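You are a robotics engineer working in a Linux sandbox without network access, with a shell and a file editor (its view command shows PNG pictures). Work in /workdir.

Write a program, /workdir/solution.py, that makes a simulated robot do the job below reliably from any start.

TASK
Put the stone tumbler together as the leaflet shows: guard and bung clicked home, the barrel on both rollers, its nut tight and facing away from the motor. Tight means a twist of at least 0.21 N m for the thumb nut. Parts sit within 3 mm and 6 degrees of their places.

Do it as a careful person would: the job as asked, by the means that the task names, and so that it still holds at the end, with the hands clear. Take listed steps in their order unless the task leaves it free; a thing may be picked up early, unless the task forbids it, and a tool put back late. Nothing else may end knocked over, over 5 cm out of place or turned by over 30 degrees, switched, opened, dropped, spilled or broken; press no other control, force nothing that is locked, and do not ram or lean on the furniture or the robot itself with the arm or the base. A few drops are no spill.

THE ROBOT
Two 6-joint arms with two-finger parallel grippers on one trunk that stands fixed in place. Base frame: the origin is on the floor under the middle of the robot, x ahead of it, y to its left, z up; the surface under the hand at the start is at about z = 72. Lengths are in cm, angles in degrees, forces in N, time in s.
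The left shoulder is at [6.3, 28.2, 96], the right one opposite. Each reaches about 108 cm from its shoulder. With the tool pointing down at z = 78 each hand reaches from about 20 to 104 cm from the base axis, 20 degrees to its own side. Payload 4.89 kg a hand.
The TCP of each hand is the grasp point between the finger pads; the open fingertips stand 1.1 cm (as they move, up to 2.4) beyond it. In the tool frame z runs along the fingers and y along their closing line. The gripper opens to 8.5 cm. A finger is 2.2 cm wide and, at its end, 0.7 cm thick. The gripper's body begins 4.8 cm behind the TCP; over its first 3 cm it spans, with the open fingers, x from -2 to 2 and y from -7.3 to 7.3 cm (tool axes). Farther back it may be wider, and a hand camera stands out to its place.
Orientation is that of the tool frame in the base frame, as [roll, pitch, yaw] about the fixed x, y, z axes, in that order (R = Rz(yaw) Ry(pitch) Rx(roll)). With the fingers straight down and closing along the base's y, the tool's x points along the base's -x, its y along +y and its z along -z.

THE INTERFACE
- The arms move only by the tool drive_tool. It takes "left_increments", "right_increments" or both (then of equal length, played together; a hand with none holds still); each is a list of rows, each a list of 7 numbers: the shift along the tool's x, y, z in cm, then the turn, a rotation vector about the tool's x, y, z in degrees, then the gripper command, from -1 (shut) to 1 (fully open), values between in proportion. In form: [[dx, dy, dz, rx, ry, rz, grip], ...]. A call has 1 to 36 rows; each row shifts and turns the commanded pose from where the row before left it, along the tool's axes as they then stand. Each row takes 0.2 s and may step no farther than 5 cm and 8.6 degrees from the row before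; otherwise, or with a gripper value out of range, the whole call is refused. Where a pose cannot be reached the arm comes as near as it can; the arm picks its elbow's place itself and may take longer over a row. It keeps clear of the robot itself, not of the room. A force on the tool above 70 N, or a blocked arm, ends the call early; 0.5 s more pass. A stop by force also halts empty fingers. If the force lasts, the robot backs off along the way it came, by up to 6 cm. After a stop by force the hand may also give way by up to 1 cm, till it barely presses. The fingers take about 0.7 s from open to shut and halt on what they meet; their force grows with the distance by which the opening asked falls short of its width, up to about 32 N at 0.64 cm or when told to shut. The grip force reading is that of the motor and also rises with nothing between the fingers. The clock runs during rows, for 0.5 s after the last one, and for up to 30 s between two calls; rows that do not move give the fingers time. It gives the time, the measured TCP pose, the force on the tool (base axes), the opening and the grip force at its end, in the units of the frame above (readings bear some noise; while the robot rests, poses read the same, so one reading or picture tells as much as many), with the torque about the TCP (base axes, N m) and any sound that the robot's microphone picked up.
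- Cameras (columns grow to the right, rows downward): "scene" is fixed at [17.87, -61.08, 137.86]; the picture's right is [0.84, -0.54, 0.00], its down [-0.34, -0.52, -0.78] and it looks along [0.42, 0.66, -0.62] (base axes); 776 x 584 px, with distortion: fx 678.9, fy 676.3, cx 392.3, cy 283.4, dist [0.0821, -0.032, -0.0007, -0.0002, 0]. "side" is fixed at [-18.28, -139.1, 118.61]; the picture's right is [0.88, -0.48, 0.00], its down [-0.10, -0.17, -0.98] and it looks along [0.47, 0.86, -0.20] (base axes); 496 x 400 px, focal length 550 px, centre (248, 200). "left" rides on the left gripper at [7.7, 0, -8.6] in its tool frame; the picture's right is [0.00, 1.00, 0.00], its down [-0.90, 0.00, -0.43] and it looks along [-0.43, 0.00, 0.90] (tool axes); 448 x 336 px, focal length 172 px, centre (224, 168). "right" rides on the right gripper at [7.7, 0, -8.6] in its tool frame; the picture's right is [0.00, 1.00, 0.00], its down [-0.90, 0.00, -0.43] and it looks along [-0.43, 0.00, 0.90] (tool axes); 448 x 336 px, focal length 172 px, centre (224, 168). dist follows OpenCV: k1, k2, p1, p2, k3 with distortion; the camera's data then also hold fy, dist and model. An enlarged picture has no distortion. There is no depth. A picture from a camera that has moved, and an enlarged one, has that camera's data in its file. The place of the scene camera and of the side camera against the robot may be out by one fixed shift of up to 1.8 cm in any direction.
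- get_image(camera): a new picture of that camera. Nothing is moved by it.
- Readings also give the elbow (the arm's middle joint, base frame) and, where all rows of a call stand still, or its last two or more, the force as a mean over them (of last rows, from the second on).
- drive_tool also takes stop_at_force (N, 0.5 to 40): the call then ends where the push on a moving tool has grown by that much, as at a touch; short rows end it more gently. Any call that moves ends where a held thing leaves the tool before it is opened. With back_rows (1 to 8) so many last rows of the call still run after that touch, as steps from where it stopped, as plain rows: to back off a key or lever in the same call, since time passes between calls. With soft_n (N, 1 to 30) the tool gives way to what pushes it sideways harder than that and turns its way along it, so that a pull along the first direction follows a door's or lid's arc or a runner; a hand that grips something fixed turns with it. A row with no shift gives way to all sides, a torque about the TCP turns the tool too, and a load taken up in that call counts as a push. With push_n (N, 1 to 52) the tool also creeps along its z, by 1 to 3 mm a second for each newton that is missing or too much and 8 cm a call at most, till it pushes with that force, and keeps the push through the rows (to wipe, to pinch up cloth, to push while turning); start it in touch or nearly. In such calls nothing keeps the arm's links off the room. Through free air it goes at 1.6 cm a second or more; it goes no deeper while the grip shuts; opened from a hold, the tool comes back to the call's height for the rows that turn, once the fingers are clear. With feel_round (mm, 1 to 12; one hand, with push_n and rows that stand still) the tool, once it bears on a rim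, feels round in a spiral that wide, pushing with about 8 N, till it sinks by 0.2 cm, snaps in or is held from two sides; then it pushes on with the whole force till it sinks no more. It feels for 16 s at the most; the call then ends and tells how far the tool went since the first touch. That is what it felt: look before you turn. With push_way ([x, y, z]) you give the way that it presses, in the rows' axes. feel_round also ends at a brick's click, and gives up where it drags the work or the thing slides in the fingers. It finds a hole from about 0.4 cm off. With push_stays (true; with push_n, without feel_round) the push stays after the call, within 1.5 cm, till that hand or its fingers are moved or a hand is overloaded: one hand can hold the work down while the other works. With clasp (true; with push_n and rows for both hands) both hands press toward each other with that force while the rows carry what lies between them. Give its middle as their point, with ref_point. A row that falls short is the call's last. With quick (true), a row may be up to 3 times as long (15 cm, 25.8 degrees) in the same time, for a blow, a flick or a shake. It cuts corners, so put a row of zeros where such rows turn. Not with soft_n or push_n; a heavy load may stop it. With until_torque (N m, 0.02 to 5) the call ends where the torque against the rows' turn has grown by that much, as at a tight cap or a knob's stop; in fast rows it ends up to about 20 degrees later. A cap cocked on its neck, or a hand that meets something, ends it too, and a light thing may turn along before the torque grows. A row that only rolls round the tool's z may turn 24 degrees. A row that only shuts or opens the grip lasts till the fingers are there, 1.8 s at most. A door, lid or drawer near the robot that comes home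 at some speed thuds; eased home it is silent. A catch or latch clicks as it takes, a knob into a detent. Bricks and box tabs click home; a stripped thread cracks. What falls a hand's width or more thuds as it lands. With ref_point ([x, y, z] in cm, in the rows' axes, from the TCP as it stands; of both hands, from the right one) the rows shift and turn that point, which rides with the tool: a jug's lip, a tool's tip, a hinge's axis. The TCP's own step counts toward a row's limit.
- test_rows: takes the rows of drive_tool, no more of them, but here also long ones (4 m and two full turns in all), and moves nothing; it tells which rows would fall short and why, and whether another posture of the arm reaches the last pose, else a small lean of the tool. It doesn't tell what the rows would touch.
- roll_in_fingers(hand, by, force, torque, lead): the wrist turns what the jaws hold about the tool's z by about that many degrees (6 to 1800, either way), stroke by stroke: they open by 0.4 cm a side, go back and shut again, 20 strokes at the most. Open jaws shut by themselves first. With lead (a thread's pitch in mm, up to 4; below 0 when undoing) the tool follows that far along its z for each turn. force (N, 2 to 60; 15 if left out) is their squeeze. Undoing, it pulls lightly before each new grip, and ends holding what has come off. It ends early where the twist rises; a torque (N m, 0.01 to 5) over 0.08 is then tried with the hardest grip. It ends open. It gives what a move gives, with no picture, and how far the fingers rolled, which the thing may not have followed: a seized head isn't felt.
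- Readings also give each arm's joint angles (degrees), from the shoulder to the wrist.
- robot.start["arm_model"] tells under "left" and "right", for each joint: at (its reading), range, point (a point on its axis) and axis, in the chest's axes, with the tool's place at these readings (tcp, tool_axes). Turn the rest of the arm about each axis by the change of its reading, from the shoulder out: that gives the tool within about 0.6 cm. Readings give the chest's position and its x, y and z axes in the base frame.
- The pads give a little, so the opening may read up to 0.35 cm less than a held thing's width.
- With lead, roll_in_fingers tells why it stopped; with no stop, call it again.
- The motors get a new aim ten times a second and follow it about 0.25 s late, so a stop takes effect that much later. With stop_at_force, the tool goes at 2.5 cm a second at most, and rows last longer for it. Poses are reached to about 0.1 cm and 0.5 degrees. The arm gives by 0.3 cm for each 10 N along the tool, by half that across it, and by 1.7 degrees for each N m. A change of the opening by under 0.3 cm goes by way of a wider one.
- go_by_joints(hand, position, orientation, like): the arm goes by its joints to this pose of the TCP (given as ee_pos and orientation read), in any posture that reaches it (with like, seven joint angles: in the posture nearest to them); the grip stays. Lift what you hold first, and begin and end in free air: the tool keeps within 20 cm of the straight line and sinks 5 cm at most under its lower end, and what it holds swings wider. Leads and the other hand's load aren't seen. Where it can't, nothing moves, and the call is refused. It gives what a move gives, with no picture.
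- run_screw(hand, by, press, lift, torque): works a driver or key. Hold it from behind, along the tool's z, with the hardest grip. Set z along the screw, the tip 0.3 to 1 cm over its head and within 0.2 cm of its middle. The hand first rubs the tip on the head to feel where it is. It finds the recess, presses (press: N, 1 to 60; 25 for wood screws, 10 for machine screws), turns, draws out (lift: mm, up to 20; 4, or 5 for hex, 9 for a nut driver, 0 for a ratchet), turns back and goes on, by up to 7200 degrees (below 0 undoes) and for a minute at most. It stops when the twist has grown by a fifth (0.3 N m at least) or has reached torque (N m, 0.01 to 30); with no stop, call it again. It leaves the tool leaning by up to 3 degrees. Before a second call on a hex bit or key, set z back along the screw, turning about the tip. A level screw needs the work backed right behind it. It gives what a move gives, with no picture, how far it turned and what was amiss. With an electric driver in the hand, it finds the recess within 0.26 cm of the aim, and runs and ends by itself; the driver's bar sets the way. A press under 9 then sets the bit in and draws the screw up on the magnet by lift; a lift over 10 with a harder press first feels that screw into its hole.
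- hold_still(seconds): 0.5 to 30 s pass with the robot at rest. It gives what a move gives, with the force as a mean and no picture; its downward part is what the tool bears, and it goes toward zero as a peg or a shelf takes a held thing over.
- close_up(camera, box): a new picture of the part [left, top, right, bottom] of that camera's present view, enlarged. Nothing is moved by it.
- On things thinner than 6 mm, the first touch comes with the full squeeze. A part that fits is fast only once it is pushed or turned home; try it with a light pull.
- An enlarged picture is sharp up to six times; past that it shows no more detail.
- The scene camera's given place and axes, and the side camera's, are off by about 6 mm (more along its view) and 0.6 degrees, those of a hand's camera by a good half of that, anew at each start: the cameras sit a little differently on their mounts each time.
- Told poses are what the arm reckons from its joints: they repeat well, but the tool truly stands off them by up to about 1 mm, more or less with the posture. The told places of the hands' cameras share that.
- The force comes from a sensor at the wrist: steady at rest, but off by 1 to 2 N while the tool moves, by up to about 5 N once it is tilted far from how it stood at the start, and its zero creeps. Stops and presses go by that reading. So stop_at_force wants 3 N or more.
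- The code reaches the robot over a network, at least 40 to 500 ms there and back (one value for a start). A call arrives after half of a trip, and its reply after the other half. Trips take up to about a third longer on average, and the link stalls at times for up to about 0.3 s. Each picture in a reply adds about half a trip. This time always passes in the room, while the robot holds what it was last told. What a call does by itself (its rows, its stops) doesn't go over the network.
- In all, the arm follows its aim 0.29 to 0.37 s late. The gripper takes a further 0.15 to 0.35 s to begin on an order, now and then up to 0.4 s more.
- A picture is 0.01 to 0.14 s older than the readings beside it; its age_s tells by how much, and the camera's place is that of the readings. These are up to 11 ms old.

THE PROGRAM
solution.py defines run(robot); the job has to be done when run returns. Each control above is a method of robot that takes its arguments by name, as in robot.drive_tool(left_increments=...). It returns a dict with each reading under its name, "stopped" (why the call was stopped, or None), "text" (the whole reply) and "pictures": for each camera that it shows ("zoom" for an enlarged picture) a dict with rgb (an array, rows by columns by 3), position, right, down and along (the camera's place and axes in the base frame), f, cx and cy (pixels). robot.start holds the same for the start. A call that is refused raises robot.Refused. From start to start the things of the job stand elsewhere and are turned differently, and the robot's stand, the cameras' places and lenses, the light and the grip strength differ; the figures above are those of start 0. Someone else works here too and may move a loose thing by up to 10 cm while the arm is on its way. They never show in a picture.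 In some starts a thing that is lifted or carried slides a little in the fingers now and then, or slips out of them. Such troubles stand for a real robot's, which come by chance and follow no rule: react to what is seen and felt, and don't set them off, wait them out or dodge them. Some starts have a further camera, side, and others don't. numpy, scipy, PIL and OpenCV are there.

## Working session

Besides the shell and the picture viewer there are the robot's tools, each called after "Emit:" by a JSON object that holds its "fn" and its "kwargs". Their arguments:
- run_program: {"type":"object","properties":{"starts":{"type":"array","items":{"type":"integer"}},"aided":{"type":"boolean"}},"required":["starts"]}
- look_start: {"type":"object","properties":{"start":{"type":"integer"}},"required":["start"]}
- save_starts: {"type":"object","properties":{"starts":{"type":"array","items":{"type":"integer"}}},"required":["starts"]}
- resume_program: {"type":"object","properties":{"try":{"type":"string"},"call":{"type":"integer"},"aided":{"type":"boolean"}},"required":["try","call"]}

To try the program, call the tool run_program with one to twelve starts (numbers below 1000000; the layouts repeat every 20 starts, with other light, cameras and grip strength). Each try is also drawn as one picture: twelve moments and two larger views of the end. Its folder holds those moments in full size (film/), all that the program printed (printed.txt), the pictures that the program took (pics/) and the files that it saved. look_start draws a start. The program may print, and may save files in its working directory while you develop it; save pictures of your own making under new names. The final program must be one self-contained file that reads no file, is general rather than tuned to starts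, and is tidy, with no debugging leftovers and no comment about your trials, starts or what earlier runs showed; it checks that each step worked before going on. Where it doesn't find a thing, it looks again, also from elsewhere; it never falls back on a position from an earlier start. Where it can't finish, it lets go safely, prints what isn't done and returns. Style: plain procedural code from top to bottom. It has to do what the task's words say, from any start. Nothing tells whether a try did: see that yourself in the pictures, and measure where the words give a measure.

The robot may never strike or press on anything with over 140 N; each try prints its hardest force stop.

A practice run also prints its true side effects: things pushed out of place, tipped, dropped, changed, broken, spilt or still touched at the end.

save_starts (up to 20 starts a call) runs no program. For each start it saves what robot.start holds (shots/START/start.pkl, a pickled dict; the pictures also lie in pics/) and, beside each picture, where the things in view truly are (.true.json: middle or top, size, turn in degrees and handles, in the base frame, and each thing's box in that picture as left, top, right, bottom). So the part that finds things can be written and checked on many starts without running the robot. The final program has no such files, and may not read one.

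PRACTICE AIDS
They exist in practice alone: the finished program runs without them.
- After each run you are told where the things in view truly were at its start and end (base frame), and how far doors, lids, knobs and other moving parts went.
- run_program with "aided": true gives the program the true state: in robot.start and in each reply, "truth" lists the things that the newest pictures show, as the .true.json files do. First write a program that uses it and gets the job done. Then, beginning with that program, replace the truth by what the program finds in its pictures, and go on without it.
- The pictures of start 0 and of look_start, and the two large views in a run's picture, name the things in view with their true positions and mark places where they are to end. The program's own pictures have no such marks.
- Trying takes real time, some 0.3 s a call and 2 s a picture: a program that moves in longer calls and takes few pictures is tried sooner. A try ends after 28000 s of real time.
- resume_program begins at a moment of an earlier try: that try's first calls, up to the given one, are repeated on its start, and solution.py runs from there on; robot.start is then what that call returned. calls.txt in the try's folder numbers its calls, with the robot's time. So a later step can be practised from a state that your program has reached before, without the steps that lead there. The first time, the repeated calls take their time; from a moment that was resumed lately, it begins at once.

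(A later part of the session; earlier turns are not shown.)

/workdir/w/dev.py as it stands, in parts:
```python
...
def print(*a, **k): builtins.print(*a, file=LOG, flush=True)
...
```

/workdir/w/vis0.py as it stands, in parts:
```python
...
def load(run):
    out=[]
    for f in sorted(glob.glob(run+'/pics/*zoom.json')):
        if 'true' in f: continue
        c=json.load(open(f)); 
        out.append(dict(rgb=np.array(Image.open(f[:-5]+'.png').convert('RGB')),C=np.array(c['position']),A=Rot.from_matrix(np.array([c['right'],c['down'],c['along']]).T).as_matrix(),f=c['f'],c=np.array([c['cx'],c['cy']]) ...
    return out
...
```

Emit:
{"fn": "run_program", "kwargs": {"starts": [40,41,42,43,44,45,46,47,48,49,50,51], "aided": true}}

```text
start 40: the program ran to its end; ended at 105 s after 49 calls; force stops 0; side effects: none; picture: runs/019_start40/film.png
truly, at the start (base frame, cm): bearing block middle [51.6, 6.8, 73.4], turned -29.0 degrees; bearing block middle [83.1, 5.1, 73.4], turned -167.0 degrees; bearing block middle [55.6, 26.2, 73.4], turned -95.0 degrees; bearing block middle [60.8, -1.8, 73.4], turned 141.0 degrees; geared roller middle [77.1, 41.1, 74.5], turned -108.0 degrees; plain roller middle [76.2, 34.7, 74.5], turned -108.0 degrees; tumbler barrel middle [79.0, -17.7, 77.0], turned -21.0 degrees; barrel lid middle [59.5, -23.5, 73.2], turned -67.0 degrees; gear guard middle [59.8, 33.3, 75.3], turned -47.0 degrees; rubber bung middle [61.1, -9.3, 73.7], turned 4.0 degrees; thumb nut middle [58.1, -36.3, 72.8], turned -14.0 degrees; tumbler frame middle [71.5, 11.3, 76.7], turned -90.0 degrees; roller cradle middle [77.2, 37.8, 73.2], turned -108.0 degrees
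truly, at the end (base frame, cm): bearing block middle [51.6, 6.8, 73.4], turned -29.0 degrees; bearing block middle [83.1, 5.1, 73.4], turned -167.0 degrees; bearing block middle [55.6, 26.2, 73.4], turned -95.0 degrees; bearing block middle [60.8, -1.8, 73.4], turned 141.0 degrees; geared roller middle [77.1, 41.1, 74.5], turned -108.0 degrees; plain roller middle [76.2, 34.7, 74.5], turned -108.0 degrees; tumbler barrel middle [79.0, -17.7, 77.0], turned -21.0 degrees; barrel lid middle [59.5, -23.5, 73.2], turned -67.0 degrees; gear guard middle [59.8, 33.3, 75.3], turned -47.0 degrees; rubber bung middle [61.1, -9.3, 73.7], turned 4.0 degrees; thumb nut middle [58.1, -36.3, 72.8], turned -14.0 degrees; tumbler frame middle [71.5, 11.3, 76.7], turned -90.0 degrees; leaflet middle [97.9, 8.9, 85.3], turned -90.0 degrees; sample mailer left inner wall middle [44.5, -63.3, 72.1], turned to 0.0 degrees (shut 90.0, open 0.0); marble sample middle [54.0, -55.0, 72.8], turned -86.0 degrees; sample mailer left wall top middle [44.5, -66.5, 72.1], turned to 0.0 degrees (shut 90.0, open 0.0)
truly, parts that move: sample mailer left inner wall turns from 90 (shut) to 0 (open) degrees: 0 at the start, 0 to 0 on the way, 0 at the end; sample mailer left wall top turns from 90 (shut) to 0 (open) degrees: 0 at the start, 0 to 0 on the way, 0 at the end; sample mailer left outer wall turns from 90 (shut) to 0 (open) degrees: -0 at the start, -0 to -0 on the way, -0 at the end
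FAILED <run_path>.Trouble: the left arm cannot reach [75.3 -7.  86.7]

start 41: the program ran to its end; ended at 1296 s after 611 calls; force stops 0; side effects: none; picture: runs/019_start41/film.png
truly, at the start (base frame, cm): bearing block middle [37.6, 13.7, 73.4], turned 71.0 degrees; bearing block middle [60.5, -17.8, 73.4], turned 135.0 degrees; bearing block middle [31.1, 15.7, 73.4], turned -168.0 degrees; bearing block middle [28.0, -2.0, 73.4], turned -109.0 degrees; geared roller middle [59.3, 40.4, 74.5], turned -111.0 degrees; plain roller middle [58.1, 34.0, 74.5], turned -111.0 degrees; tumbler barrel middle [29.3, -21.6, 77.0], turned -172.0 degrees; barrel lid middle [53.4, -32.0, 73.2], turned -114.0 degrees; gear guard middle [69.4, 13.4, 75.3], turned -179.0 degrees; rubber bung middle [41.3, -22.8, 73.7], turned 87.0 degrees; thumb nut middle [57.1, -12.8, 72.8], turned 143.0 degrees; roller cradle middle [59.3, 37.1, 73.2], turned -111.0 degrees; leaflet middle [82.9, 4.0, 85.3], turned -90.0 degrees; tumbler frame middle [56.5, 6.3, 76.7], turned -90.0 degrees
truly, at the end (base frame, cm): bearing block middle [59.8, 9.5, 76.9], turned -90.0 degrees; bearing block middle [53.2, -5.5, 76.9], turned 90.0 degrees; bearing block middle [53.2, 9.5, 76.9], turned 90.0 degrees; bearing block middle [59.7, -5.6, 76.9], turned 90.0 degrees; geared roller middle [53.2, 2.9, 77.6], turned 180.0 degrees; plain roller middle [59.8, 1.9, 77.6], turned 180.0 degrees; tumbler barrel middle [56.5, 1.8, 82.0], turned -1.0 degrees; barrel lid middle [56.5, -3.8, 82.0], turned 180.0 degrees; gear guard middle [54.1, 12.6, 78.3], turned -90.0 degrees; rubber bung middle [56.5, -4.1, 82.0], turned 0.0 degrees; thumb nut middle [56.5, -5.9, 82.0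], turned 0.0 degrees; marble sample middle [39.0, -60.0, 72.8], turned -86.0 degrees; marble sample middle [46.5, -60.0, 72.8], turned -95.0 degrees; sample mailer left inner wall middle [29.5, -68.3, 72.1], turned to 0.0 degrees (shut 90.0, open 0.0); marble sample middle [54.0, -60.0, 72.8], turned -87.0 degrees; sample mailer left wall top middle [29.5, -71.5, 72.1], turned to 0.0 degrees (shut 90.0, open 0.0)
truly, parts that move: sample mailer left inner wall turns from 90 (shut) to 0 (open) degrees: 0 at the start, 0 to 0 on the way, 0 at the end; sample mailer left wall top turns from 90 (shut) to 0 (open) degrees: 0 at the start, 0 to 0 on the way, 0 at the end
DONE 611 calls 1551 s

start 42: the program ran to its end; ended at 115 s after 49 calls; force stops 0; side effects: none; picture: runs/019_start42/film.png
truly, at the start (base frame, cm): bearing block middle [78.7, 23.3, 73.4], turned 95.0 degrees; bearing block middle [44.8, 13.6, 73.4], turned -73.0 degrees; bearing block middle [58.3, -11.0, 73.4], turned -24.0 degrees; bearing block middle [55.2, -1.0, 73.4], turned -62.0 degrees; geared roller middle [61.5, 39.4, 74.5], turned -104.0 degrees; plain roller middle [60.9, 32.9, 74.5], turned -104.0 degrees; tumbler barrel middle [85.4, -26.8, 77.0], turned 172.0 degrees; barrel lid middle [69.9, -19.3, 73.2], turned -114.0 degrees; gear guard middle [48.0, -0.7, 75.3], turned -166.0 degrees; rubber bung middle [51.5, -30.1, 73.7], turned -114.0 degrees; thumb nut middle [68.3, -38.2, 72.8], turned 87.0 degrees; roller cradle middle [61.7, 36.1, 73.2], turned -104.0 degrees; tumbler frame middle [66.5, 6.3, 76.7], turned -90.0 degrees
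truly, at the end (base frame, cm): bearing block middle [78.7, 23.3, 73.4], turned 95.0 degrees; bearing block middle [44.8, 13.6, 73.4], turned -73.0 degrees; bearing block middle [58.3, -11.0, 73.4], turned -24.0 degrees; bearing block middle [55.2, -1.0, 73.4], turned -62.0 degrees; geared roller middle [61.5, 39.4, 74.5], turned -104.0 degrees; plain roller middle [60.9, 32.9, 74.5], turned -104.0 degrees; tumbler barrel middle [85.4, -26.8, 77.0], turned 172.0 degrees; barrel lid middle [69.9, -19.3, 73.2], turned -114.0 degrees; gear guard middle [48.0, -0.7, 75.3], turned -166.0 degrees; rubber bung middle [51.5, -30.1, 73.7], turned -114.0 degrees; thumb nut middle [68.3, -38.2, 72.8], turned 87.0 degrees; tumbler frame middle [66.5, 6.3, 76.7], turned -90.0 degrees; leaflet middle [92.2, 2.5, 85.3], turned -89.0 degrees; marble sample middle [49.0, -60.0, 72.8], turned -86.0 degrees; sample mailer left inner wall middle [39.5, -68.3, 72.1], turned to 0.0 degrees (shut 90.0, open 0.0); sample mailer left wall top middle [39.5, -71.5, 72.1], turned to 0.0 degrees (shut 90.0, open 0.0)
truly, parts that move: sample mailer left inner wall turns from 90 (shut) to 0 (open) degrees: 0 at the start, 0 to 0 on the way, 0 at the end; sample mailer left back ear turns from 90 (shut) to 0 (open) degrees: 0 at the start, 0 to 0 on the way, 0 at the end; sample mailer left wall top turns from 90 (shut) to 0 (open) degrees: 0 at the start, 0 to 0 on the way, 0 at the end
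FAILED <run_path>.Trouble: the left arm cannot reach [ 70.3 -12.   86.6]

start 43: the program ran to its end; ended at 109 s after 49 calls; force stops 0; side effects: none; picture: runs/019_start43/film.png
truly, at the start (base frame, cm): bearing block middle [38.6, -2.2, 73.4], turned -71.0 degrees; bearing block middle [44.5, -14.7, 73.4], turned -105.0 degrees; bearing block middle [44.9, -1.2, 73.4], turned -153.0 degrees; bearing block middle [50.3, 10.4, 73.4], turned -83.0 degrees; geared roller middle [65.4, 27.3, 74.5], turned -101.0 degrees; plain roller middle [65.3, 20.8, 74.5], turned -101.0 degrees; tumbler barrel middle [67.5, -21.2, 77.0], turned 78.0 degrees; barrel lid middle [53.0, -41.1, 73.2], turned 37.0 degrees; gear guard middle [66.1, 36.6, 75.3], turned 153.0 degrees; rubber bung middle [55.2, -20.1, 73.7], turned -146.0 degrees; thumb nut middle [50.0, -10.4, 72.8], turned 129.0 degrees; roller cradle middle [65.9, 24.0, 73.2], turned -101.0 degrees; tumbler frame middle [61.5, 1.3, 76.7], turned -90.0 degrees; leaflet middle [84.2, -9.3, 85.3], turned -91.0 degrees
truly, at the end (base frame, cm): bearing block middle [38.6, -2.2, 73.4], turned -71.0 degrees; bearing block middle [44.5, -14.7, 73.4], turned -105.0 degrees; bearing block middle [44.9, -1.2, 73.4], turned -153.0 degrees; bearing block middle [50.3, 10.4, 73.4], turned -83.0 degrees; geared roller middle [65.4, 27.3, 74.5], turned -101.0 degrees; plain roller middle [65.3, 20.8, 74.5], turned -101.0 degrees; tumbler barrel middle [67.5, -21.2, 77.0], turned 78.0 degrees; barrel lid middle [53.0, -41.1, 73.2], turned 37.0 degrees; gear guard middle [66.1, 36.6, 75.3], turned 153.0 degrees; rubber bung middle [55.2, -20.1, 73.7], turned -146.0 degrees; thumb nut middle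 [50.0, -10.4, 72.8], turned 129.0 degrees; leaflet middle [84.2, -9.3, 85.3], turned -91.0 degrees; tumbler frame middle [61.5, 1.3, 76.7], turned -90.0 degrees; marble sample middle [44.0, -65.0, 72.8], turned -86.0 degrees; marble sample middle [51.5, -65.0, 72.8], turned -95.0 degrees; sample mailer left inner wall middle [34.5, -73.3, 72.1], turned to 0.0 degrees (shut 90.0, open 0.0)
truly, parts that move: sample mailer left inner wall turns from 90 (shut) to 0 (open) degrees: 0 at the start, 0 to 0 on the way, 0 at the end
FAILED <run_path>.Trouble: the left arm cannot reach [ 65.3 -17.   86.7]

start 44: the program ran to its end; ended at 1213 s after 653 calls; force stops 0; side effects: none; picture: runs/019_start44/film.png
truly, at the start (base frame, cm): bearing block middle [48.3, -6.6, 73.4], turned -166.0 degrees; bearing block middle [38.1, 16.1, 73.4], turned -61.0 degrees; bearing block middle [33.2, 30.5, 73.4], turned 163.0 degrees; bearing block middle [26.9, -16.5, 73.4], turned -79.0 degrees; geared roller middle [42.9, 42.5, 74.5], turned -65.0 degrees; plain roller middle [46.5, 37.1, 74.5], turned -65.0 degrees; tumbler barrel middle [58.4, -14.0, 77.0], turned -100.0 degrees; barrel lid middle [49.8, -27.7, 73.2], turned 147.0 degrees; gear guard middle [32.3, 20.5, 75.3], turned 4.0 degrees; rubber bung middle [40.4, -12.2, 73.7], turned -178.0 degrees; thumb nut middle [73.9, -23.6, 72.8], turned 31.0 degrees; leaflet middle [82.7, 2.6, 85.3], turned -89.0 degrees; roller cradle middle [45.2, 40.1, 73.2], turned -65.0 degrees; tumbler frame middle [56.5, 11.3, 76.7], turned -90.0 degrees
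truly, at the end (base frame, cm): bearing block middle [53.2, 14.6, 76.9], turned 90.0 degrees; bearing block middle [59.6, -0.5, 76.9], turned -90.0 degrees; bearing block middle [53.1, -0.5, 76.9], turned 90.0 degrees; bearing block middle [59.7, 14.5, 76.9], turned -90.0 degrees; geared roller middle [53.1, 7.9, 77.6], turned 180.0 degrees; plain roller middle [59.7, 6.9, 77.6], turned 0.0 degrees; tumbler barrel middle [56.4, 6.7, 82.0], turned 180.0 degrees; barrel lid middle [56.3, 1.0, 82.0], turned -1.0 degrees; gear guard middle [54.1, 17.7, 78.3], turned -90.0 degrees; rubber bung middle [56.3, 0.8, 82.0], turned -1.0 degrees; thumb nut middle [56.3, -1.6, 82.0], turned 180.0 degrees; marble sample middle [39.0, -55.0, 72.8], turned -86.0 degrees; marble sample middle [46.5, -55.0, 72.8], turned -95.0 degrees; sample mailer left inner wall middle [29.5, -63.3, 72.1], turned to 0.0 degrees (shut 90.0, open 0.0); sample mailer left wall top middle [29.5, -66.5, 72.1], turned to 0.0 degrees (shut 90.0, open 0.0); marble sample middle [54.0, -55.0, 72.8], turned -87.0 degrees
truly, parts that move: sample mailer left inner wall turns from 90 (shut) to 0 (open) degrees: 0 at the start, 0 to 0 on the way, 0 at the end; sample mailer left wall top turns from 90 (shut) to 0 (open) degrees: 0 at the start, 0 to 0 on the way, 0 at the end
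FAILED <run_path>.Trouble: the nut is not to be seen

start 45: the program ran to its end; ended at 751 s after 389 calls; force stops 0; side effects: none; picture: runs/019_start45/film.png
truly, at the start (base frame, cm): bearing block middle [40.6, 19.2, 73.4], turned 40.0 degrees; bearing block middle [37.3, 15.1, 73.4], turned -89.0 degrees; bearing block middle [71.1, 18.0, 73.4], turned -4.0 degrees; bearing block middle [48.1, -13.7, 73.4], turned -159.0 degrees; geared roller middle [61.0, 33.5, 74.5], turned -117.0 degrees; plain roller middle [59.0, 27.3, 74.5], turned -117.0 degrees; tumbler barrel middle [86.8, -29.7, 77.0], turned -21.0 degrees; barrel lid middle [49.8, -44.9, 73.2], turned 83.0 degrees; gear guard middle [47.9, 16.7, 75.3], turned -175.0 degrees; rubber bung middle [41.8, 2.6, 73.7], turned 126.0 degrees; thumb nut middle [62.1, -20.8, 72.8], turned 10.0 degrees; roller cradle middle [60.5, 30.2, 73.2], turned -117.0 degrees; tumbler frame middle [61.5, 1.3, 76.7], turned -90.0 degrees
truly, at the end (base frame, cm): bearing block middle [58.3, 4.5, 76.9], turned -90.0 degrees; bearing block middle [64.7, -10.5, 76.9], turned -90.0 degrees; bearing block middle [58.3, -10.5, 76.9], turned -90.0 degrees; bearing block middle [64.7, 4.5, 76.9], turned 90.0 degrees; geared roller middle [58.2, -1.9, 77.6], turned 180.0 degrees; plain roller middle [64.7, -3.0, 77.6], turned -180.0 degrees; tumbler barrel middle [88.1, -28.4, 76.5], turned -102.0 degrees; barrel lid middle [49.8, -44.9, 73.2], turned 83.0 degrees; gear guard middle [59.1, 7.6, 78.3], turned -90.0 degrees; rubber bung middle [41.8, 2.6, 73.7], turned 126.0 degrees; thumb nut middle [62.1, -20.8, 72.8], turned 10.0 degrees; leaflet middle [86.6, 2.1, 85.3], turned -91.0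 degrees; roller cradle middle [60.5, 30.2, 73.2], turned -117.0 degrees
FAILED <run_path>.Trouble: the barrel is not to be seen

start 46: the program ran to its end; ended at 1020 s after 545 calls; force stops 0; side effects: tb barrel is still touched; tb nut is still touched; picture: runs/019_start46/film.png
truly, at the start (base frame, cm): bearing block middle [41.9, -1.0, 73.4], turned -80.0 degrees; bearing block middle [43.8, -7.9, 73.4], turned 145.0 degrees; bearing block middle [66.5, 3.3, 73.4], turned 114.0 degrees; bearing block middle [35.8, 6.3, 73.4], turned -18.0 degrees; geared roller middle [57.4, 42.8, 74.5], turned -92.0 degrees; plain roller middle [58.3, 36.3, 74.5], turned -92.0 degrees; tumbler barrel middle [54.6, -11.0, 77.0], turned 153.0 degrees; barrel lid middle [48.7, -25.5, 73.2], turned -143.0 degrees; gear guard middle [43.7, 24.8, 75.3], turned -48.0 degrees; rubber bung middle [30.5, -6.5, 73.7], turned 169.0 degrees; thumb nut middle [65.1, -13.5, 72.8], turned -61.0 degrees; roller cradle middle [58.4, 39.6, 73.2], turned -92.0 degrees; tumbler frame middle [56.5, 11.3, 76.7], turned -90.0 degrees; leaflet middle [79.6, 10.3, 85.3], turned -91.0 degrees
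truly, at the end (base frame, cm): bearing block middle [53.2, 14.5, 76.9], turned -90.0 degrees; bearing block middle [59.7, 14.5, 76.9], turned 90.0 degrees; bearing block middle [53.2, -0.5, 76.9], turned 90.0 degrees; bearing block middle [59.7, -0.6, 76.9], turned -90.0 degrees; geared roller middle [53.1, 8.1, 77.6], turned 180.0 degrees; plain roller middle [59.8, 7.0, 77.6], turned 180.0 degrees; tumbler barrel middle [56.5, 6.8, 82.1], turned 0.0 degrees; barrel lid middle [56.5, -0.4, 81.6], turned -160.0 degrees; gear guard middle [54.1, 17.6, 78.3], turned -90.0 degrees; rubber bung middle [56.5, -0.4, 81.6], turned -3.0 degrees; thumb nut middle [56.5, -2.8, 81.3], turned 100.0 degrees; tumbler frame middle [56.5, 11.2, 76.7], turned -90.0 degrees; leaflet middle [79.6, 10.3, 85.3], turned -91.0 degrees; roller cradle middle [58.4, 39.4, 73.2], turned -92.0 degrees
truly, parts that move: sample mailer left inner wall turns from 90 (shut) to 0 (open) degrees: 0 at the start, 0 to 0 on the way, 0 at the end; sample mailer left wall top turns from 90 (shut) to 0 (open) degrees: 0 at the start, 0 to 0 on the way, 0 at the end
FAILED <run_path>.Trouble: the right arm was stopped: stopped in row 5 (right hand): the arm was blocked (forearm on something outside); the commanded pose is now the measured one

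start 47: the program ran to its end; ended at 115 s after 48 calls; force stops 0; side effects: none; picture: runs/019_start47/film.png
truly, at the start (base frame, cm): bearing block middle [66.7, -17.5, 73.4], turned -174.0 degrees; bearing block middle [39.9, 16.8, 73.4], turned -8.0 degrees; bearing block middle [58.4, -19.9, 73.4], turned 148.0 degrees; bearing block middle [35.5, 11.1, 73.4], turned -172.0 degrees; geared roller middle [55.3, 29.9, 74.5], turned -72.0 degrees; plain roller middle [58.3, 24.2, 74.5], turned -72.0 degrees; tumbler barrel middle [73.6, -31.3, 77.0], turned 75.0 degrees; barrel lid middle [49.6, -37.4, 73.2], turned 23.0 degrees; gear guard middle [46.7, -0.3, 75.3], turned 118.0 degrees; rubber bung middle [44.9, -11.4, 73.7], turned 126.0 degrees; thumb nut middle [56.7, -28.0, 72.8], turned -65.0 degrees; tumbler frame middle [61.5, 1.3, 76.7], turned -90.0 degrees; roller cradle middle [57.3, 27.3, 73.2], turned -72.0 degrees; marble sample middle [59.0, -65.0, 72.8], turned -87.0 degrees; marble sample middle [51.5, -65.0, 72.8], turned -95.0 degrees; marble sample middle [44.0, -65.0, 72.8], turned -86.0 degrees
truly, at the end (base frame, cm): bearing block middle [66.7, -17.5, 73.4], turned -174.0 degrees; bearing block middle [39.9, 16.8, 73.4], turned -8.0 degrees; bearing block middle [58.4, -19.9, 73.4], turned 148.0 degrees; bearing block middle [35.5, 11.1, 73.4], turned -172.0 degrees; geared roller middle [55.3, 29.9, 74.5], turned -72.0 degrees; plain roller middle [58.3, 24.2, 74.5], turned -72.0 degrees; tumbler barrel middle [73.6, -31.3, 77.0], turned 75.0 degrees; barrel lid middle [49.6, -37.4, 73.2], turned 23.0 degrees; gear guard middle [46.7, -0.3, 75.3], turned 118.0 degrees; rubber bung middle [44.9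, -11.4, 73.7], turned 126.0 degrees; thumb nut middle [56.7, -28.0, 72.8], turned -65.0 degrees; leaflet middle [81.5, -0.1, 85.3], turned -89.0 degrees; tumbler frame middle [61.5, 1.3, 76.7], turned -90.0 degrees; marble sample middle [44.0, -65.0, 72.8], turned -86.0 degrees; marble sample middle [51.5, -65.0, 72.8], turned -95.0 degrees; sample mailer left inner wall middle [34.5, -73.3, 72.1], turned to 0.0 degrees (shut 90.0, open 0.0)
truly, parts that move: sample mailer left inner wall turns from 90 (shut) to 0 (open) degrees: 0 at the start, 0 to 0 on the way, 0 at the end
FAILED <run_path>.Trouble: the left arm cannot reach [ 65.3 -17.   86.6]

start 48: the program ran to its end; ended at 115 s after 49 calls; force stops 0; side effects: none; picture: runs/019_start48/film.png
truly, at the start (base frame, cm): bearing block middle [60.0, -9.2, 73.4], turned -50.0 degrees; bearing block middle [67.6, 20.6, 73.4], turned 132.0 degrees; bearing block middle [83.2, 2.4, 73.4], turned 93.0 degrees; bearing block middle [58.1, 6.1, 73.4], turned -141.0 degrees; geared roller middle [66.5, 34.2, 74.5], turned -100.0 degrees; plain roller middle [66.5, 27.7, 74.5], turned -100.0 degrees; tumbler barrel middle [76.3, -23.1, 77.0], turned 110.0 degrees; barrel lid middle [68.2, -38.3, 73.2], turned -142.0 degrees; gear guard middle [56.5, 0.7, 75.3], turned -88.0 degrees; rubber bung middle [53.2, -21.0, 73.7], turned -81.0 degrees; thumb nut middle [85.0, -13.6, 72.8], turned 79.0 degrees; roller cradle middle [67.0, 31.0, 73.2], turned -100.0 degrees; tumbler frame middle [71.5, 1.3, 76.7], turned -90.0 degrees
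truly, at the end (base frame, cm): bearing block middle [60.0, -9.2, 73.4], turned -50.0 degrees; bearing block middle [67.6, 20.6, 73.4], turned 132.0 degrees; bearing block middle [83.2, 2.4, 73.4], turned 93.0 degrees; bearing block middle [58.1, 6.1, 73.4], turned -141.0 degrees; geared roller middle [66.5, 34.2, 74.5], turned -100.0 degrees; plain roller middle [66.5, 27.7, 74.5], turned -100.0 degrees; tumbler barrel middle [76.3, -23.1, 77.0], turned 110.0 degrees; barrel lid middle [68.2, -38.3, 73.2], turned -142.0 degrees; gear guard middle [56.5, 0.7, 75.3], turned -88.0 degrees; rubber bung middle [53.2, -21.0, 73.7], turned -81.0 degrees; thumb nut middle [85.0, -13.6, 72.8], turned 79.0 degrees; tumbler frame middle [71.5, 1.3, 76.7], turned -90.0 degrees; leaflet middle [97.9, -1.0, 85.3], turned -90.0 degrees; marble sample middle [54.0, -65.0, 72.8], turned -86.0 degrees; sample mailer left inner wall middle [44.5, -73.3, 72.1], turned to 0.0 degrees (shut 90.0, open 0.0); sample mailer left wall top middle [44.5, -76.5, 72.1], turned to 0.0 degrees (shut 90.0, open 0.0)
truly, parts that move: sample mailer left inner wall turns from 90 (shut) to 0 (open) degrees: 0 at the start, 0 to 0 on the way, 0 at the end; sample mailer left wall top turns from 90 (shut) to 0 (open) degrees: 0 at the start, 0 to 0 on the way, 0 at the end
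FAILED <run_path>.Trouble: the left arm cannot reach [ 75.4 -16.9  86.7]

start 49: the program ran to its end; ended at 495 s after 217 calls; force stops 0; side effects: none; picture: runs/019_start49/film.png
truly, at the start (base frame, cm): bearing block middle [64.8, 44.5, 73.4], turned 126.0 degrees; bearing block middle [45.0, 12.0, 73.4], turned 38.0 degrees; bearing block middle [46.6, 28.3, 73.4], turned -138.0 degrees; bearing block middle [29.1, -1.5, 73.4], turned -118.0 degrees; geared roller middle [67.1, 37.9, 74.5], turned -98.0 degrees; plain roller middle [67.3, 31.4, 74.5], turned -98.0 degrees; tumbler barrel middle [78.4, -28.9, 77.0], turned -173.0 degrees; barrel lid middle [47.0, -23.4, 73.2], turned 166.0 degrees; gear guard middle [44.7, 23.1, 75.3], turned -77.0 degrees; rubber bung middle [52.8, -10.7, 73.7], turned -29.0 degrees; thumb nut middle [67.3, -9.3, 72.8], turned 85.0 degrees; tumbler frame middle [61.5, 11.3, 76.7], turned -90.0 degrees; leaflet middle [85.6, 2.9, 85.3], turned -89.0 degrees; roller cradle middle [67.7, 34.6, 73.2], turned -98.0 degrees
truly, at the end (base frame, cm): bearing block middle [64.7, 14.5, 77.0], turned 90.0 degrees; bearing block middle [64.7, -0.5, 77.0], turned -90.0 degrees; bearing block middle [46.6, 28.3, 73.4], turned -138.0 degrees; bearing block middle [58.3, 14.5, 77.0], turned 90.0 degrees; geared roller middle [67.1, 37.9, 74.5], turned -98.0 degrees; plain roller middle [67.3, 31.4, 74.5], turned -98.0 degrees; tumbler barrel middle [78.4, -28.9, 77.0], turned -173.0 degrees; barrel lid middle [47.0, -23.4, 73.2], turned 166.0 degrees; gear guard middle [44.7, 23.1, 75.3], turned -77.0 degrees; rubber bung middle [52.8, -10.7, 73.7], turned -29.0 degrees; thumb nut middle [67.3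, -9.3, 72.8], turned 85.0 degrees; tumbler frame middle [61.5, 11.2, 76.7], turned -90.0 degrees; roller cradle middle [67.7, 34.6, 73.2], turned -98.0 degrees
FAILED <run_path>.Trouble: there is no room to grip the block 4

start 50: the program ran to its end; ended at 307 s after 151 calls; force stops 0; side effects: none; picture: runs/019_start50/film.png
truly, at the start (base frame, cm): bearing block middle [66.6, -2.2, 73.4], turned -173.0 degrees; bearing block middle [30.2, -15.4, 73.4], turned -74.0 degrees; bearing block middle [68.3, 6.5, 73.4], turned 132.0 degrees; bearing block middle [49.8, -31.0, 73.4], turned 7.0 degrees; geared roller middle [52.4, 26.4, 74.5], turned -93.0 degrees; plain roller middle [53.1, 19.9, 74.5], turned -93.0 degrees; tumbler barrel middle [70.0, -44.0, 77.0], turned 90.0 degrees; barrel lid middle [39.0, -36.2, 73.2], turned 79.0 degrees; gear guard middle [40.8, 6.6, 75.3], turned -141.0 degrees; rubber bung middle [39.1, -6.3, 73.7], turned 165.0 degrees; thumb nut middle [56.8, -30.5, 72.8], turned 143.0 degrees; tumbler frame middle [56.5, 1.3, 76.7], turned -90.0 degrees; roller cradle middle [53.3, 23.2, 73.2], turned -93.0 degrees; leaflet middle [82.3, -9.0, 85.3], turned -88.0 degrees; marble sample middle [54.0, -65.0, 72.8], turned -87.0 degrees; marble sample middle [46.5, -65.0, 72.8], turned -95.0 degrees
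truly, at the end (base frame, cm): bearing block middle [59.7, 4.5, 77.0], turned 90.0 degrees; bearing block middle [30.2, -15.4, 73.4], turned -74.0 degrees; bearing block middle [68.3, 6.5, 73.4], turned 132.0 degrees; bearing block middle [49.8, -31.0, 73.4], turned 7.0 degrees; geared roller middle [52.4, 26.4, 74.5], turned -93.0 degrees; plain roller middle [53.1, 19.9, 74.5], turned -93.0 degrees; tumbler barrel middle [70.0, -44.0, 77.0], turned 90.0 degrees; barrel lid middle [39.0, -36.2, 73.2], turned 79.0 degrees; gear guard middle [40.8, 6.6, 75.3], turned -141.0 degrees; rubber bung middle [39.1, -6.3, 73.7], turned 165.0 degrees; thumb nut middle [56.8, -30.5, 72.8], turned 143.0 degrees; tumbler frame middle [56.5, 1.2, 76.7], turned -90.0 degrees; leaflet middle [82.3, -9.0, 85.3], turned -88.0 degrees; roller cradle middle [53.3, 23.2, 73.2], turned -93.0 degrees
truly, parts that move: sample mailer left inner wall turns from 90 (shut) to 0 (open) degrees: 0 at the start, 0 to 0 on the way, 0 at the end; sample mailer left wall top turns from 90 (shut) to 0 (open) degrees: 0 at the start, 0 to 0 on the way, 0 at the end
FAILED <run_path>.Trouble: there is no room to grip the block 2

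start 51: the program ran to its end; ended at 101 s after 48 calls; force stops 0; side effects: none; picture: runs/019_start51/film.png
truly, at the start (base frame, cm): bearing block middle [73.1, 0.7, 73.4], turned 167.0 degrees; bearing block middle [72.7, 10.3, 73.4], turned 43.0 degrees; bearing block middle [46.1, 11.8, 73.4], turned 152.0 degrees; bearing block middle [42.1, -17.8, 73.4], turned -134.0 degrees; geared roller middle [57.8, 30.3, 74.5], turned -97.0 degrees; plain roller middle [58.1, 23.8, 74.5], turned -97.0 degrees; tumbler barrel middle [43.4, -0.9, 77.0], turned -34.0 degrees; barrel lid middle [61.7, -32.0, 73.2], turned 9.0 degrees; gear guard middle [75.4, 33.6, 75.3], turned 82.0 degrees; rubber bung middle [85.4, -30.7, 73.7], turned 47.0 degrees; thumb nut middle [52.8, -18.4, 72.8], turned 179.0 degrees; tumbler frame middle [61.5, 1.3, 76.7], turned -90.0 degrees; roller cradle middle [58.5, 27.1, 73.2], turned -97.0 degrees; leaflet middle [86.8, 0.3, 85.3], turned -90.0 degrees
truly, at the end (base frame, cm): bearing block middle [73.1, 0.7, 73.4], turned 167.0 degrees; bearing block middle [72.7, 10.3, 73.4], turned 43.0 degrees; bearing block middle [46.1, 11.8, 73.4], turned 152.0 degrees; bearing block middle [42.1, -17.8, 73.4], turned -134.0 degrees; geared roller middle [57.8, 30.3, 74.5], turned -97.0 degrees; plain roller middle [58.1, 23.8, 74.5], turned -97.0 degrees; tumbler barrel middle [43.4, -0.9, 77.0], turned -34.0 degrees; barrel lid middle [61.7, -32.0, 73.2], turned 9.0 degrees; gear guard middle [75.4, 33.6, 75.3], turned 82.0 degrees; rubber bung middle [85.4, -30.7, 73.7], turned 47.0 degrees; thumb nut middle [52.8, -18.4, 72.8], turned 179.0 degrees; tumbler frame middle [61.5, 1.3, 76.7], turned -90.0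 degrees; leaflet middle [86.8, 0.3, 85.3], turned -90.0 degrees; marble sample middle [44.0, -65.0, 72.8], turned -86.0 degrees; marble sample middle [51.5, -65.0, 72.8], turned -95.0 degrees; sample mailer left inner wall middle [34.5, -73.3, 72.1], turned to 0.0 degrees (shut 90.0, open 0.0)
truly, parts that move: sample mailer left inner wall turns from 90 (shut) to 0 (open) degrees: 0 at the start, 0 to 0 on the way, 0 at the end
FAILED <run_path>.Trouble: the left arm cannot reach [ 65.2 -17.   86.6]
```

```bash
cd /workdir
for s in 40 43; do tail -22 runs/019_start$s/log.txt | grep -v "^ *[~^]" | cut -c1-200 | head -9; done; tail -3 runs/019_start40/calls.txt | cut -c1-300; echo; sed -n '/== guard done/,$p' runs/019_start41/log.txt | grep -v "options\|match" | cut -c1-170
```

```text
[36] calibrated right [71.56 11.28 72.12] 0.09 0.99 [ 0.35  0.23 -0.91]
[39] calibration view [ 0.33 -0.16 -0.12] 0.78
[41] calibration view [ 0.43 -0.32 -0.59] 0.98
[43] calibration view [ 0.37  0.4  -0.6 ] 0.92
[45] calibration view [ 0.68  0.16 -0.26] 0.99
[47] calibration view [-0.16 -0.16 -0.08] 0.62
Traceback (most recent call last):
  File "solution.py", line 1412, in run
    step(*args); save(name)
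[36] calibrated right [61.45  1.17 72.06] 0.06 0.96 [-0.11  0.09 -0.26]
[39] calibration view [ 0.68  0.36 -0.29] 0.82
[41] calibration view [ 0.83  0.21 -0.69] 0.99
[43] calibration view [-0.12  0.68 -0.7 ] 0.97
[45] calibration view [ 0.63  0.77 -0.3 ] 1.00
[47] calibration view [ 0.53 -0.56 -0.18] 0.68
Traceback (most recent call last):
  File "solution.py", line 1412, in run
    step(*args); save(name)
47 102.0 s close_up
48 104.3 s drive_tool
49 105.2 s drive_tool

== guard done at call 347, clock 654.1 real 508
[364] gripped barrel 1.03 0.90 27.90
[374] held barrel [0.05 0.04 0.04] [0.04 0.02 0.  ] 0.98
[382] frame [-0.02  0.01  0.  ] 0.61
[382] barrel from above [-0.01 -0.02  0.73] 0.96
[387] lowered [ 0.05  0.03 -0.04]
[391] sight barrel [-0.03 -0.08  0.04] 0.97
[395] frame [-0.03 -0.04  0.  ] 0.71
[395] barrel from above [ 0.06 -0.02 -0.15] 0.96
== barrel done at call 398, clock 751.9 real 584
[414] gripped bung 1.80 1.80 27.80
[428] holding [ 0.04 -0.04 -0.55] [-1.3 -0.3 19.1]
[431] held bung [0.04 0.09 0.03] [-0.    0.01  0.  ] 0.95
[432] sight barrel [ 0.02 -0.06 -0.11] 0.92
[440]   drive_tool: stopped in row 18 (right hand): the force on the tool changed by as much as was asked; the ['heard: snap']
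[440] lowered [ 0.01 -0.01 -0.09]
[444] sight bung [ 0.01 -0.01  0.11] 0.87
== bung done at call 451, clock 851.0 real 682
[467] gripped lid 3.55 3.56 28.00
[481] holding [ 0.02 -0.01 -0.57] [-4.6  1.9 21.2]
[484] held lid [0.03 0.06 0.04] [ 0.01 -0.    0.  ] 0.88
[489] passed [ 0.26 -0.03 -1.57]
[490] centred [ 0.05 -0.03 -1.64]
[491] lowered [ 0.02 -0.04  0.07]
[495] sight lid [-0.   -0.05  0.05] 0.95
== lid done at call 504, clock 957.6 real 792
[520] gripped nut 2.95 2.90 28.20
[534] holding [-0.01 -0.09 -0.6 ] [-3.7  2.1 20.3]
[537] held nut [-0.    0.06  0.05] [-0. -0. -0.] 0.88
[546] entered [-0.01  0.03 -0.86]
[547] turned [-0.   -0.02 -0.62] [ 0.07  0.17 60.2 ]
[549] fast [-0.   -0.03 -0.64]
[556]   roll_in_fingers: None ['fingers rolled: 720.0', 'strokes: 6']
[556] rolled [ 0.07 -0.05 -0.38] [0.47 0.29 0.07]
[563]   roll_in_fingers: None ['fingers rolled: 720.0', 'strokes: 6']
[563] rolled [ 0.08 -0.03 -0.24] [ 0.47 -0.1   0.02]
[570]   roll_in_fingers: the twist at the wrist rose to the torque asked for ['fingers rolled: 567.0', 'strokes: 6', 'stopped: the twist at the wrist rose to the torque a
[570] rolled [ 0.09 -0.05 -0.13] [ 0.07 -0.65 -8.48]
[592] twists [ 0.13  0.09  0.02  0.09  0.3   0.33  0.3   0.26  0.21  0.21  0.16  0.12  0.07 -0.  ]
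[602] sight nut [ 0.02 -0.02  0.06] 0.87
== nut done at call 610, clock 1291.6 real 1548
```

```bash
cd /workdir; sed -n '/== guard done/,$p' runs/019_start44/log.txt | grep -v "options\|match\|^ " | cut -c1-190; echo; sed -n '/== guard done/,$p' runs/019_start46/log.txt | grep -v "options\|match\|^ " | cut -c1-190
```

```text
== guard done at call 332, clock 625.7 real 493
[349] gripped barrel 1.04 0.90 28.70
[359] held barrel [ 0.1  -0.06  0.15] [ 0.08 -0.05 -0.  ] 0.84
[364] frame [-0.05 -0.01  0.  ] 0.45
[364] barrel from above [-0.03 -0.13  0.8 ] 0.93
[369] lowered [ 0.02 -0.07 -0.01]
[373] sight barrel [-0.02 -0.   -0.04] 0.89
[377] frame [-0.06 -0.02  0.  ] 0.58
[377] barrel from above [ 0.04 -0.07 -0.03] 0.92
== barrel done at call 380, clock 717.6 real 562
[396] gripped bung 1.76 1.80 28.70
[410] holding [ 0.08 -0.05 -0.58] [-0.6  1.  19.2]
[413] held bung [-0.18  0.03  0.18] [ 0.06  0.01 -0.  ] 0.84
[414] sight barrel [ 0.02 -0.11  0.05] 0.86
[423]   drive_tool: stopped in row 19 (right hand): the force on the tool changed by as much as was asked; the ['heard: snap']
[423] lowered [-0.03 -0.01  0.  ]
[427] sight bung [-0.01  0.01  0.07] 0.94
== bung done at call 435, clock 821.7 real 664
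[451] gripped lid 3.60 3.56 28.40
[464] holding [ 0.12 -0.03 -0.63] [-2.8  2.6 19.6]
[467] held lid [-0.04 -0.04  0.14] [-0.01 -0.02 -0.  ] 0.79
[472] passed [ 0.27 -0.03 -1.68]
[473] centred [-0.06 -0.02 -1.63]
[474] lowered [-0.04 -0.04  0.02]
[478] sight lid [ 0.06 -0.05  0.06] 0.93
== lid done at call 486, clock 928.0 real 766
[502] gripped nut 3.00 2.90 29.10
[516] holding [ 0.11 -0.04 -0.64] [-3.2  1.8 19.5]
[519] held nut [-0.17 -0.04  0.24] [ 0.   -0.01  0.  ] 0.87
[528] entered [-0.12 -0.11 -0.76]
[529] turned [-0.1   0.07 -0.53] [-0.14 -0.02 60.  ]
[531] fast [-0.13  0.06 -0.57]
[538]   roll_in_fingers: the wrist has no room to roll ['fingers rolled: 0.0', 'strokes: 0', 'stopped: the wrist has no room to roll']
[538] rolled [ 0.01 -0.01 -0.59] [ 0.25  0.31 -0.26]
[560] twists [-0.04 -0.    0.01  0.   -0.01 -0.02 -0.02  0.02  0.01  0.01  0.01  0.01 -0.02 -0.04]
[582] twists [ 0.03  0.03 -0.01  0.01  0.01  0.03  0.02  0.03  0.01  0.02  0.02  0.02  0.02  0.02]
[604] twists [ 0.    0.02  0.02  0.03  0.02  0.01  0.03 -0.    0.02  0.03  0.02  0.03  0.02  0.03]
[615] sight nut [ 0.   -0.12  0.59] 0.86
[623] TROUBLE the nut is not all the way on
Traceback (most recent call last):
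<run_path>.Trouble: the nut is not all the way on

During handling of the above exception, another exception occurred:

Traceback (most recent call last):
<run_path>.Trouble: the nut is not to be seen

== guard done at call 331, clock 605.6 real 457
[348] gripped barrel 1.05 0.90 30.90
[358] held barrel [ 0.03 -0.21  0.03] [-0.15 -0.21  0.  ] 0.93
[366] frame [0.08 0.02 0.  ] 0.71
[366] barrel from above [-0.08 -0.02  0.83] 0.93
[370] lowered [-0.01 -0.03  0.01]
[374] sight barrel [ 0.02 -0.09  0.06] 0.88
[378] frame [-0.01  0.01 -0.  ] 0.92
[378] barrel from above [-0.09 -0.11 -0.08] 0.94
== barrel done at call 381, clock 699.7 real 523
[397] gripped bung 1.80 1.80 30.10
[401]      TRUTH bung in hand off [-0.22 -0.21  0.06] at [56.1, -10.0, 82.3] yaw 0.0 tilt 90 (believed 90)
[411] holding [ 0.05 -0.02 -0.6 ] [-3.7  1.2 21. ]
[414] held bung [-0.07 -0.19 -0.02] [ 0.   -0.07  0.  ] 0.81
[415] sight barrel [ 0.09 -0.07  0.02] 0.82
[423] lowered [-0.01 -0.03 -0.56]
[424]   drive_tool: stopped in row 5 (right hand): it sank and bears again, or is held from two sides; the com ['the right tool went since the first touch: [-0.02, 0.12, 0.03]', 'heard: snap
[424] felt [ 0.09  0.03 -0.08]
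[428] sight bung [0.01 0.05 0.12] 0.87
== bung done at call 435, clock 798.9 real 620
[451] gripped lid 3.57 3.56 30.60
[461]      TRUTH lid in hand off [-0.27 -0.13  0.12] at [56.3, -9.9, 82.2] yaw 180.0 tilt 90 (believed 90)
[465] holding [ 0.05 -0.03 -0.58] [-0.3 -0.4 18.4]
[468] held lid [-0.05 -0.16  0.02] [-0.01 -0.02 -0.  ] 0.85
[473] passed [ 0.31 -0.01 -1.61]
[474] centred [-0.01  0.02 -1.57]
[475] lowered [-0.   -0.02 -1.08]
[476]   drive_tool: stopped in row 5 (right hand): it sank and bears again, or is held from two sides; the com ['the right tool went since the first touch: [0.14, 0.26, 0.2]']
[476] felt [0.19 0.12 0.37]
[480] sight lid [ 0.01 -0.08 -0.11] 0.98
== lid done at call 487, clock 910.0 real 756
[503] gripped nut 2.91 2.90 29.90
[517] holding [ 0.04 -0.   -0.63] [-1.5 -0.1 19.4]
[520] held nut [-0.12 -0.09  0.02] [-0.01  0.01 -0.  ] 0.76
[529] entered [-0.08 -0.1  -0.7 ]
[530] turned [-0.13  0.18 -0.57] [-0.17 -0.43 60.1 ]
[532] fast [-0.13  0.19 -0.54]
[539]   roll_in_fingers: it has come off its thread and is still held ['heard: pop', 'fingers rolled: 200.0', 'strokes: 2', 'stopped: it has come off its thread and is still held']
[539] rolled [-0.58 -0.22 -1.06] [   0.66   -0.12 -160.3 ]
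[540]      TRUTH lid  off [ 0.04 -1.76 -0.58] at [56.5, -0.7, 81.5] yaw -151.0 tilt 109 (believed 90)
[540]      TRUTH bung  off [-0.05 -1.65 -0.86] at [56.4, -0.9, 81.3] yaw -13.0 tilt 110 (believed 90)
[540]      TRUTH nut  off [-0.35 -1.45 -1.7 ] at [56.2, -3.1, 80.5] yaw 34.0 tilt 110 (believed 89)
[542]   drive_tool: stopped in row 14 (right hand): the arm was blocked (forearm on something outside); the co ['the right forearm leant on something, up to 18 N', 'stops so far: 1']
[542]      TRUTH lid  off [-0.06 -1.16 -0.28] at [56.4, -0.1, 81.8] yaw -170.0 tilt 98 (believed 90)
[542]      TRUTH bung  off [ 0.05 -0.85 -0.36] at [56.5, -0.1, 81.8] yaw -11.0 tilt 95 (believed 90)
[542]      TRUTH nut  off [-0.45 -0.75 -0.6 ] at [56.1, -2.4, 81.6] yaw 84.0 tilt 95 (believed 89)
[542] TROUBLE the right arm was stopped: stopped in row 14 (right hand): the arm was blocked (forearm on something outside); the commanded pose is now the measured one
[543]   drive_tool: None ['the right forearm leant on something, up to 4 N', 'stops so far: 1']
[543]      TRUTH lid  off [ 0.04 -1.56 -0.58] at [56.5, -0.5, 81.5] yaw -156.0 tilt 106 (believed 90)
[543]      TRUTH bung  off [ 0.05 -1.15 -0.66] at [56.5, -0.4, 81.5] yaw -12.0 tilt 101 (believed 90)
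[543]      TRUTH nut  off [-0.45 -1.15 -1.1 ] at [56.1, -2.8, 81.1] yaw 89.0 tilt 101 (believed 89)
[544]   drive_tool: None ['stops so far: 1']
[545]   drive_tool: stopped in row 5 (right hand): the arm was blocked (forearm on something outside); the com ['the right forearm leant on something, up to 72 N', 'hardest press of base, tr
[545]      TRUTH lid  off [ 0.04 -1.46 -0.48] at [56.5, -0.4, 81.6] yaw -161.0 tilt 100 (believed 90)
[545]      TRUTH bung  off [ 0.05 -1.15 -0.56] at [56.5, -0.4, 81.6] yaw -3.0 tilt 96 (believed 90)
[545]      TRUTH nut  off [-0.05 -1.15 -0.9 ] at [56.5, -2.8, 81.3] yaw 100.0 tilt 96 (believed 89)
Traceback (most recent call last):
<run_path>.Trouble: the right arm was stopped: stopped in row 14 (right hand): the arm was blocked (forearm on something outside); the commanded pose is now the measured one

During handling of the above exception, another exception occurred:

Traceback (most recent call last):
<run_path>.Trouble: the right arm was stopped: stopped in row 5 (right hand): the arm was blocked (forearm on something outside); the commanded pose is now the measured one
```

```bash
cd /workdir; python - <<'E'
import pickle,numpy as np
np.set_printoptions(precision=2,suppress=True,linewidth=200)
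s=pickle.load(open('shots/6/start.pkl','rb'))
for h in ('right',):
    for k,v in s['arm_model'][h].items(): print(h,k,np.array(v).tolist())
print(s['chest position'], s['right_joint angles'])
for r in ('019_start41','019_start44','019_start46'):
  for n in ('guard','barrel','bung','lid'):
    c,st=pickle.load(open(f'runs/{r}/ck_{n}.pkl','rb')); print(r,n,c,st['readings']['right_joint angles'])
for i in range(20):
    s=pickle.load(open(f'shots/{i}/start.pkl','rb'))
    import json,glob
    T=[t for f in glob.glob(f'shots/{i}/**/*.true.json',recursive=True) for t in (lambda j: j if isinstance(j,list) else j.get('things',[]))(json.load(open(f)))]
    fr=[t for t in T if t['name']=='tumbler frame']
    print(i,s['chest position'],fr[0].get('centre',fr[0].get('middle')) if fr else None, end=' | ')
E
ls runs/019_start46/film | head -20
```

```text
right at [19.78, 12.6, 0.0, 92.87, 105.49, 90.01, 19.77]
right range [[-170.0, 170.0], [-95.0, 112.0], [0.0, 0.0], [2.0, 164.0], [-66.0, 273.0], [-170.0, 170.0], [-175.0, 175.0]]
right point [[6.0, -42.0, 0.0], [1.33, -29.01, 0.0], [1.33, -29.01, 0.0], [14.49, -38.2, 41.48], [50.04, -25.42, 31.02], [45.74, -13.47, 31.02], [55.15, -10.09, 21.03]]
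right axis [[0.0, 0.0, 1.0], [-0.3384, 0.941, 0.0], [0.0, 0.0, 0.0], [-0.3384, 0.941, 0.0], [0.3384, -0.941, 0.0], [-0.941, -0.3384, -0.0003], [0.0004, -0.0001, -1.0]]
right slides [False, False, False, False, False, False, False]
right tcp [55.16, -10.09, 6.82]
right tool_axes [[-1.0, -0.0001, -0.0004], [-0.0001, 1.0, -0.0001], [0.0004, -0.0001, -1.0]]
[-0.0, -0.0, 96.02] [19.8, 12.6, 0.0, 92.9, 105.5, 90.0, 19.8]
019_start41 guard 347 [-43.4, -33.4, 0.0, 125.3, 91.9, 90.0, -43.4]
019_start41 barrel 398 [9.9, 8.4, 0.0, 110.2, 118.4, 89.6, 9.8]
019_start41 bung 451 [9.8, 8.5, 0.0, 110.3, 118.6, 89.7, 9.8]
019_start41 lid 504 [9.8, 8.5, 0.0, 110.1, 118.3, 89.6, 9.6]
019_start44 guard 332 [-43.3, -33.3, 0.0, 125.2, 91.9, 90.1, -43.3]
019_start44 barrel 380 [10.1, 8.2, 0.0, 110.6, 118.8, 90.0, 10.0]
019_start44 bung 435 [10.3, 8.3, 0.0, 110.4, 118.6, 90.3, 10.0]
019_start44 lid 486 [10.1, 8.2, 0.0, 110.6, 118.7, 90.0, 10.1]
019_start46 guard 331 [-42.8, -33.1, 0.0, 124.8, 91.8, 90.3, -42.8]
019_start46 barrel 381 [10.0, 8.3, 0.0, 110.3, 118.6, 89.9, 10.1]
019_start46 bung 435 [10.0, 8.2, 0.0, 110.6, 119.1, 90.0, 10.2]
019_start46 lid 487 [10.0, 8.4, 0.0, 110.3, 118.6, 90.1, 9.7]
0 [-0.0, 0.01, 96.0] [71.5, 11.3, 76.7] | 1 [0.01, 0.01, 96.01] [56.5, 6.3, 76.7] | 2 [0.0, 0.01, 96.0] [66.5, 6.3, 76.7] | 3 [-0.01, 0.01, 96.01] [61.5, 1.3, 76.7] | 4 [-0.01, -0.0, 96.01] [56.5, 11.3, 76.7] | 5 [0.01, -0.01, 96.0] [61.5, 1.3, 76.7] | 6 [-0.0, -0.0, 96.02] [56.5, 11.3, 76.7] | 7 [0.01, -0.01, 96.0] [61.5, 1.3, 76.7] | 8 [0.01, 0.01, 96.0] None | 9 [0.01, -0.02, 96.0] [61.5, 11.3, 76.7] | 10 [0.01, -0.01, 96.01] [56.5, 1.3, 76.7] | 11 [-0.0, -0.01, 96.0] [61.5, 1.3, 76.7] | 12 [0.01, 0.0, 95.98] [56.5, 6.3, 76.7] | 13 [0.02, 0.0, 95.99] [66.5, 6.3, 76.7] | 14 [0.02, 0.01, 96.01] [66.5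, 6.3, 76.7] | 15 [0.01, 0.0, 95.99] [61.5, 11.3, 76.7] | 16 [-0.03, 0.01, 96.0] [66.5, 1.3, 76.7] | 17 [-0.01, -0.01, 95.99] [61.5, 1.3, 76.7] | 18 [-0.0, -0.0, 96.02] [66.5, 11.3, 76.7] | 19 [0.02, -0.02, 96.0] [56.5, 6.3, 76.7] | 00_0s.png
01_40s.png
02_93s.png
03_125s.png
04_178s.png
05_257s.png
06_353s.png
07_487s.png
08_666s.png
09_781s.png
10_916s.png
11_1020s.png
```

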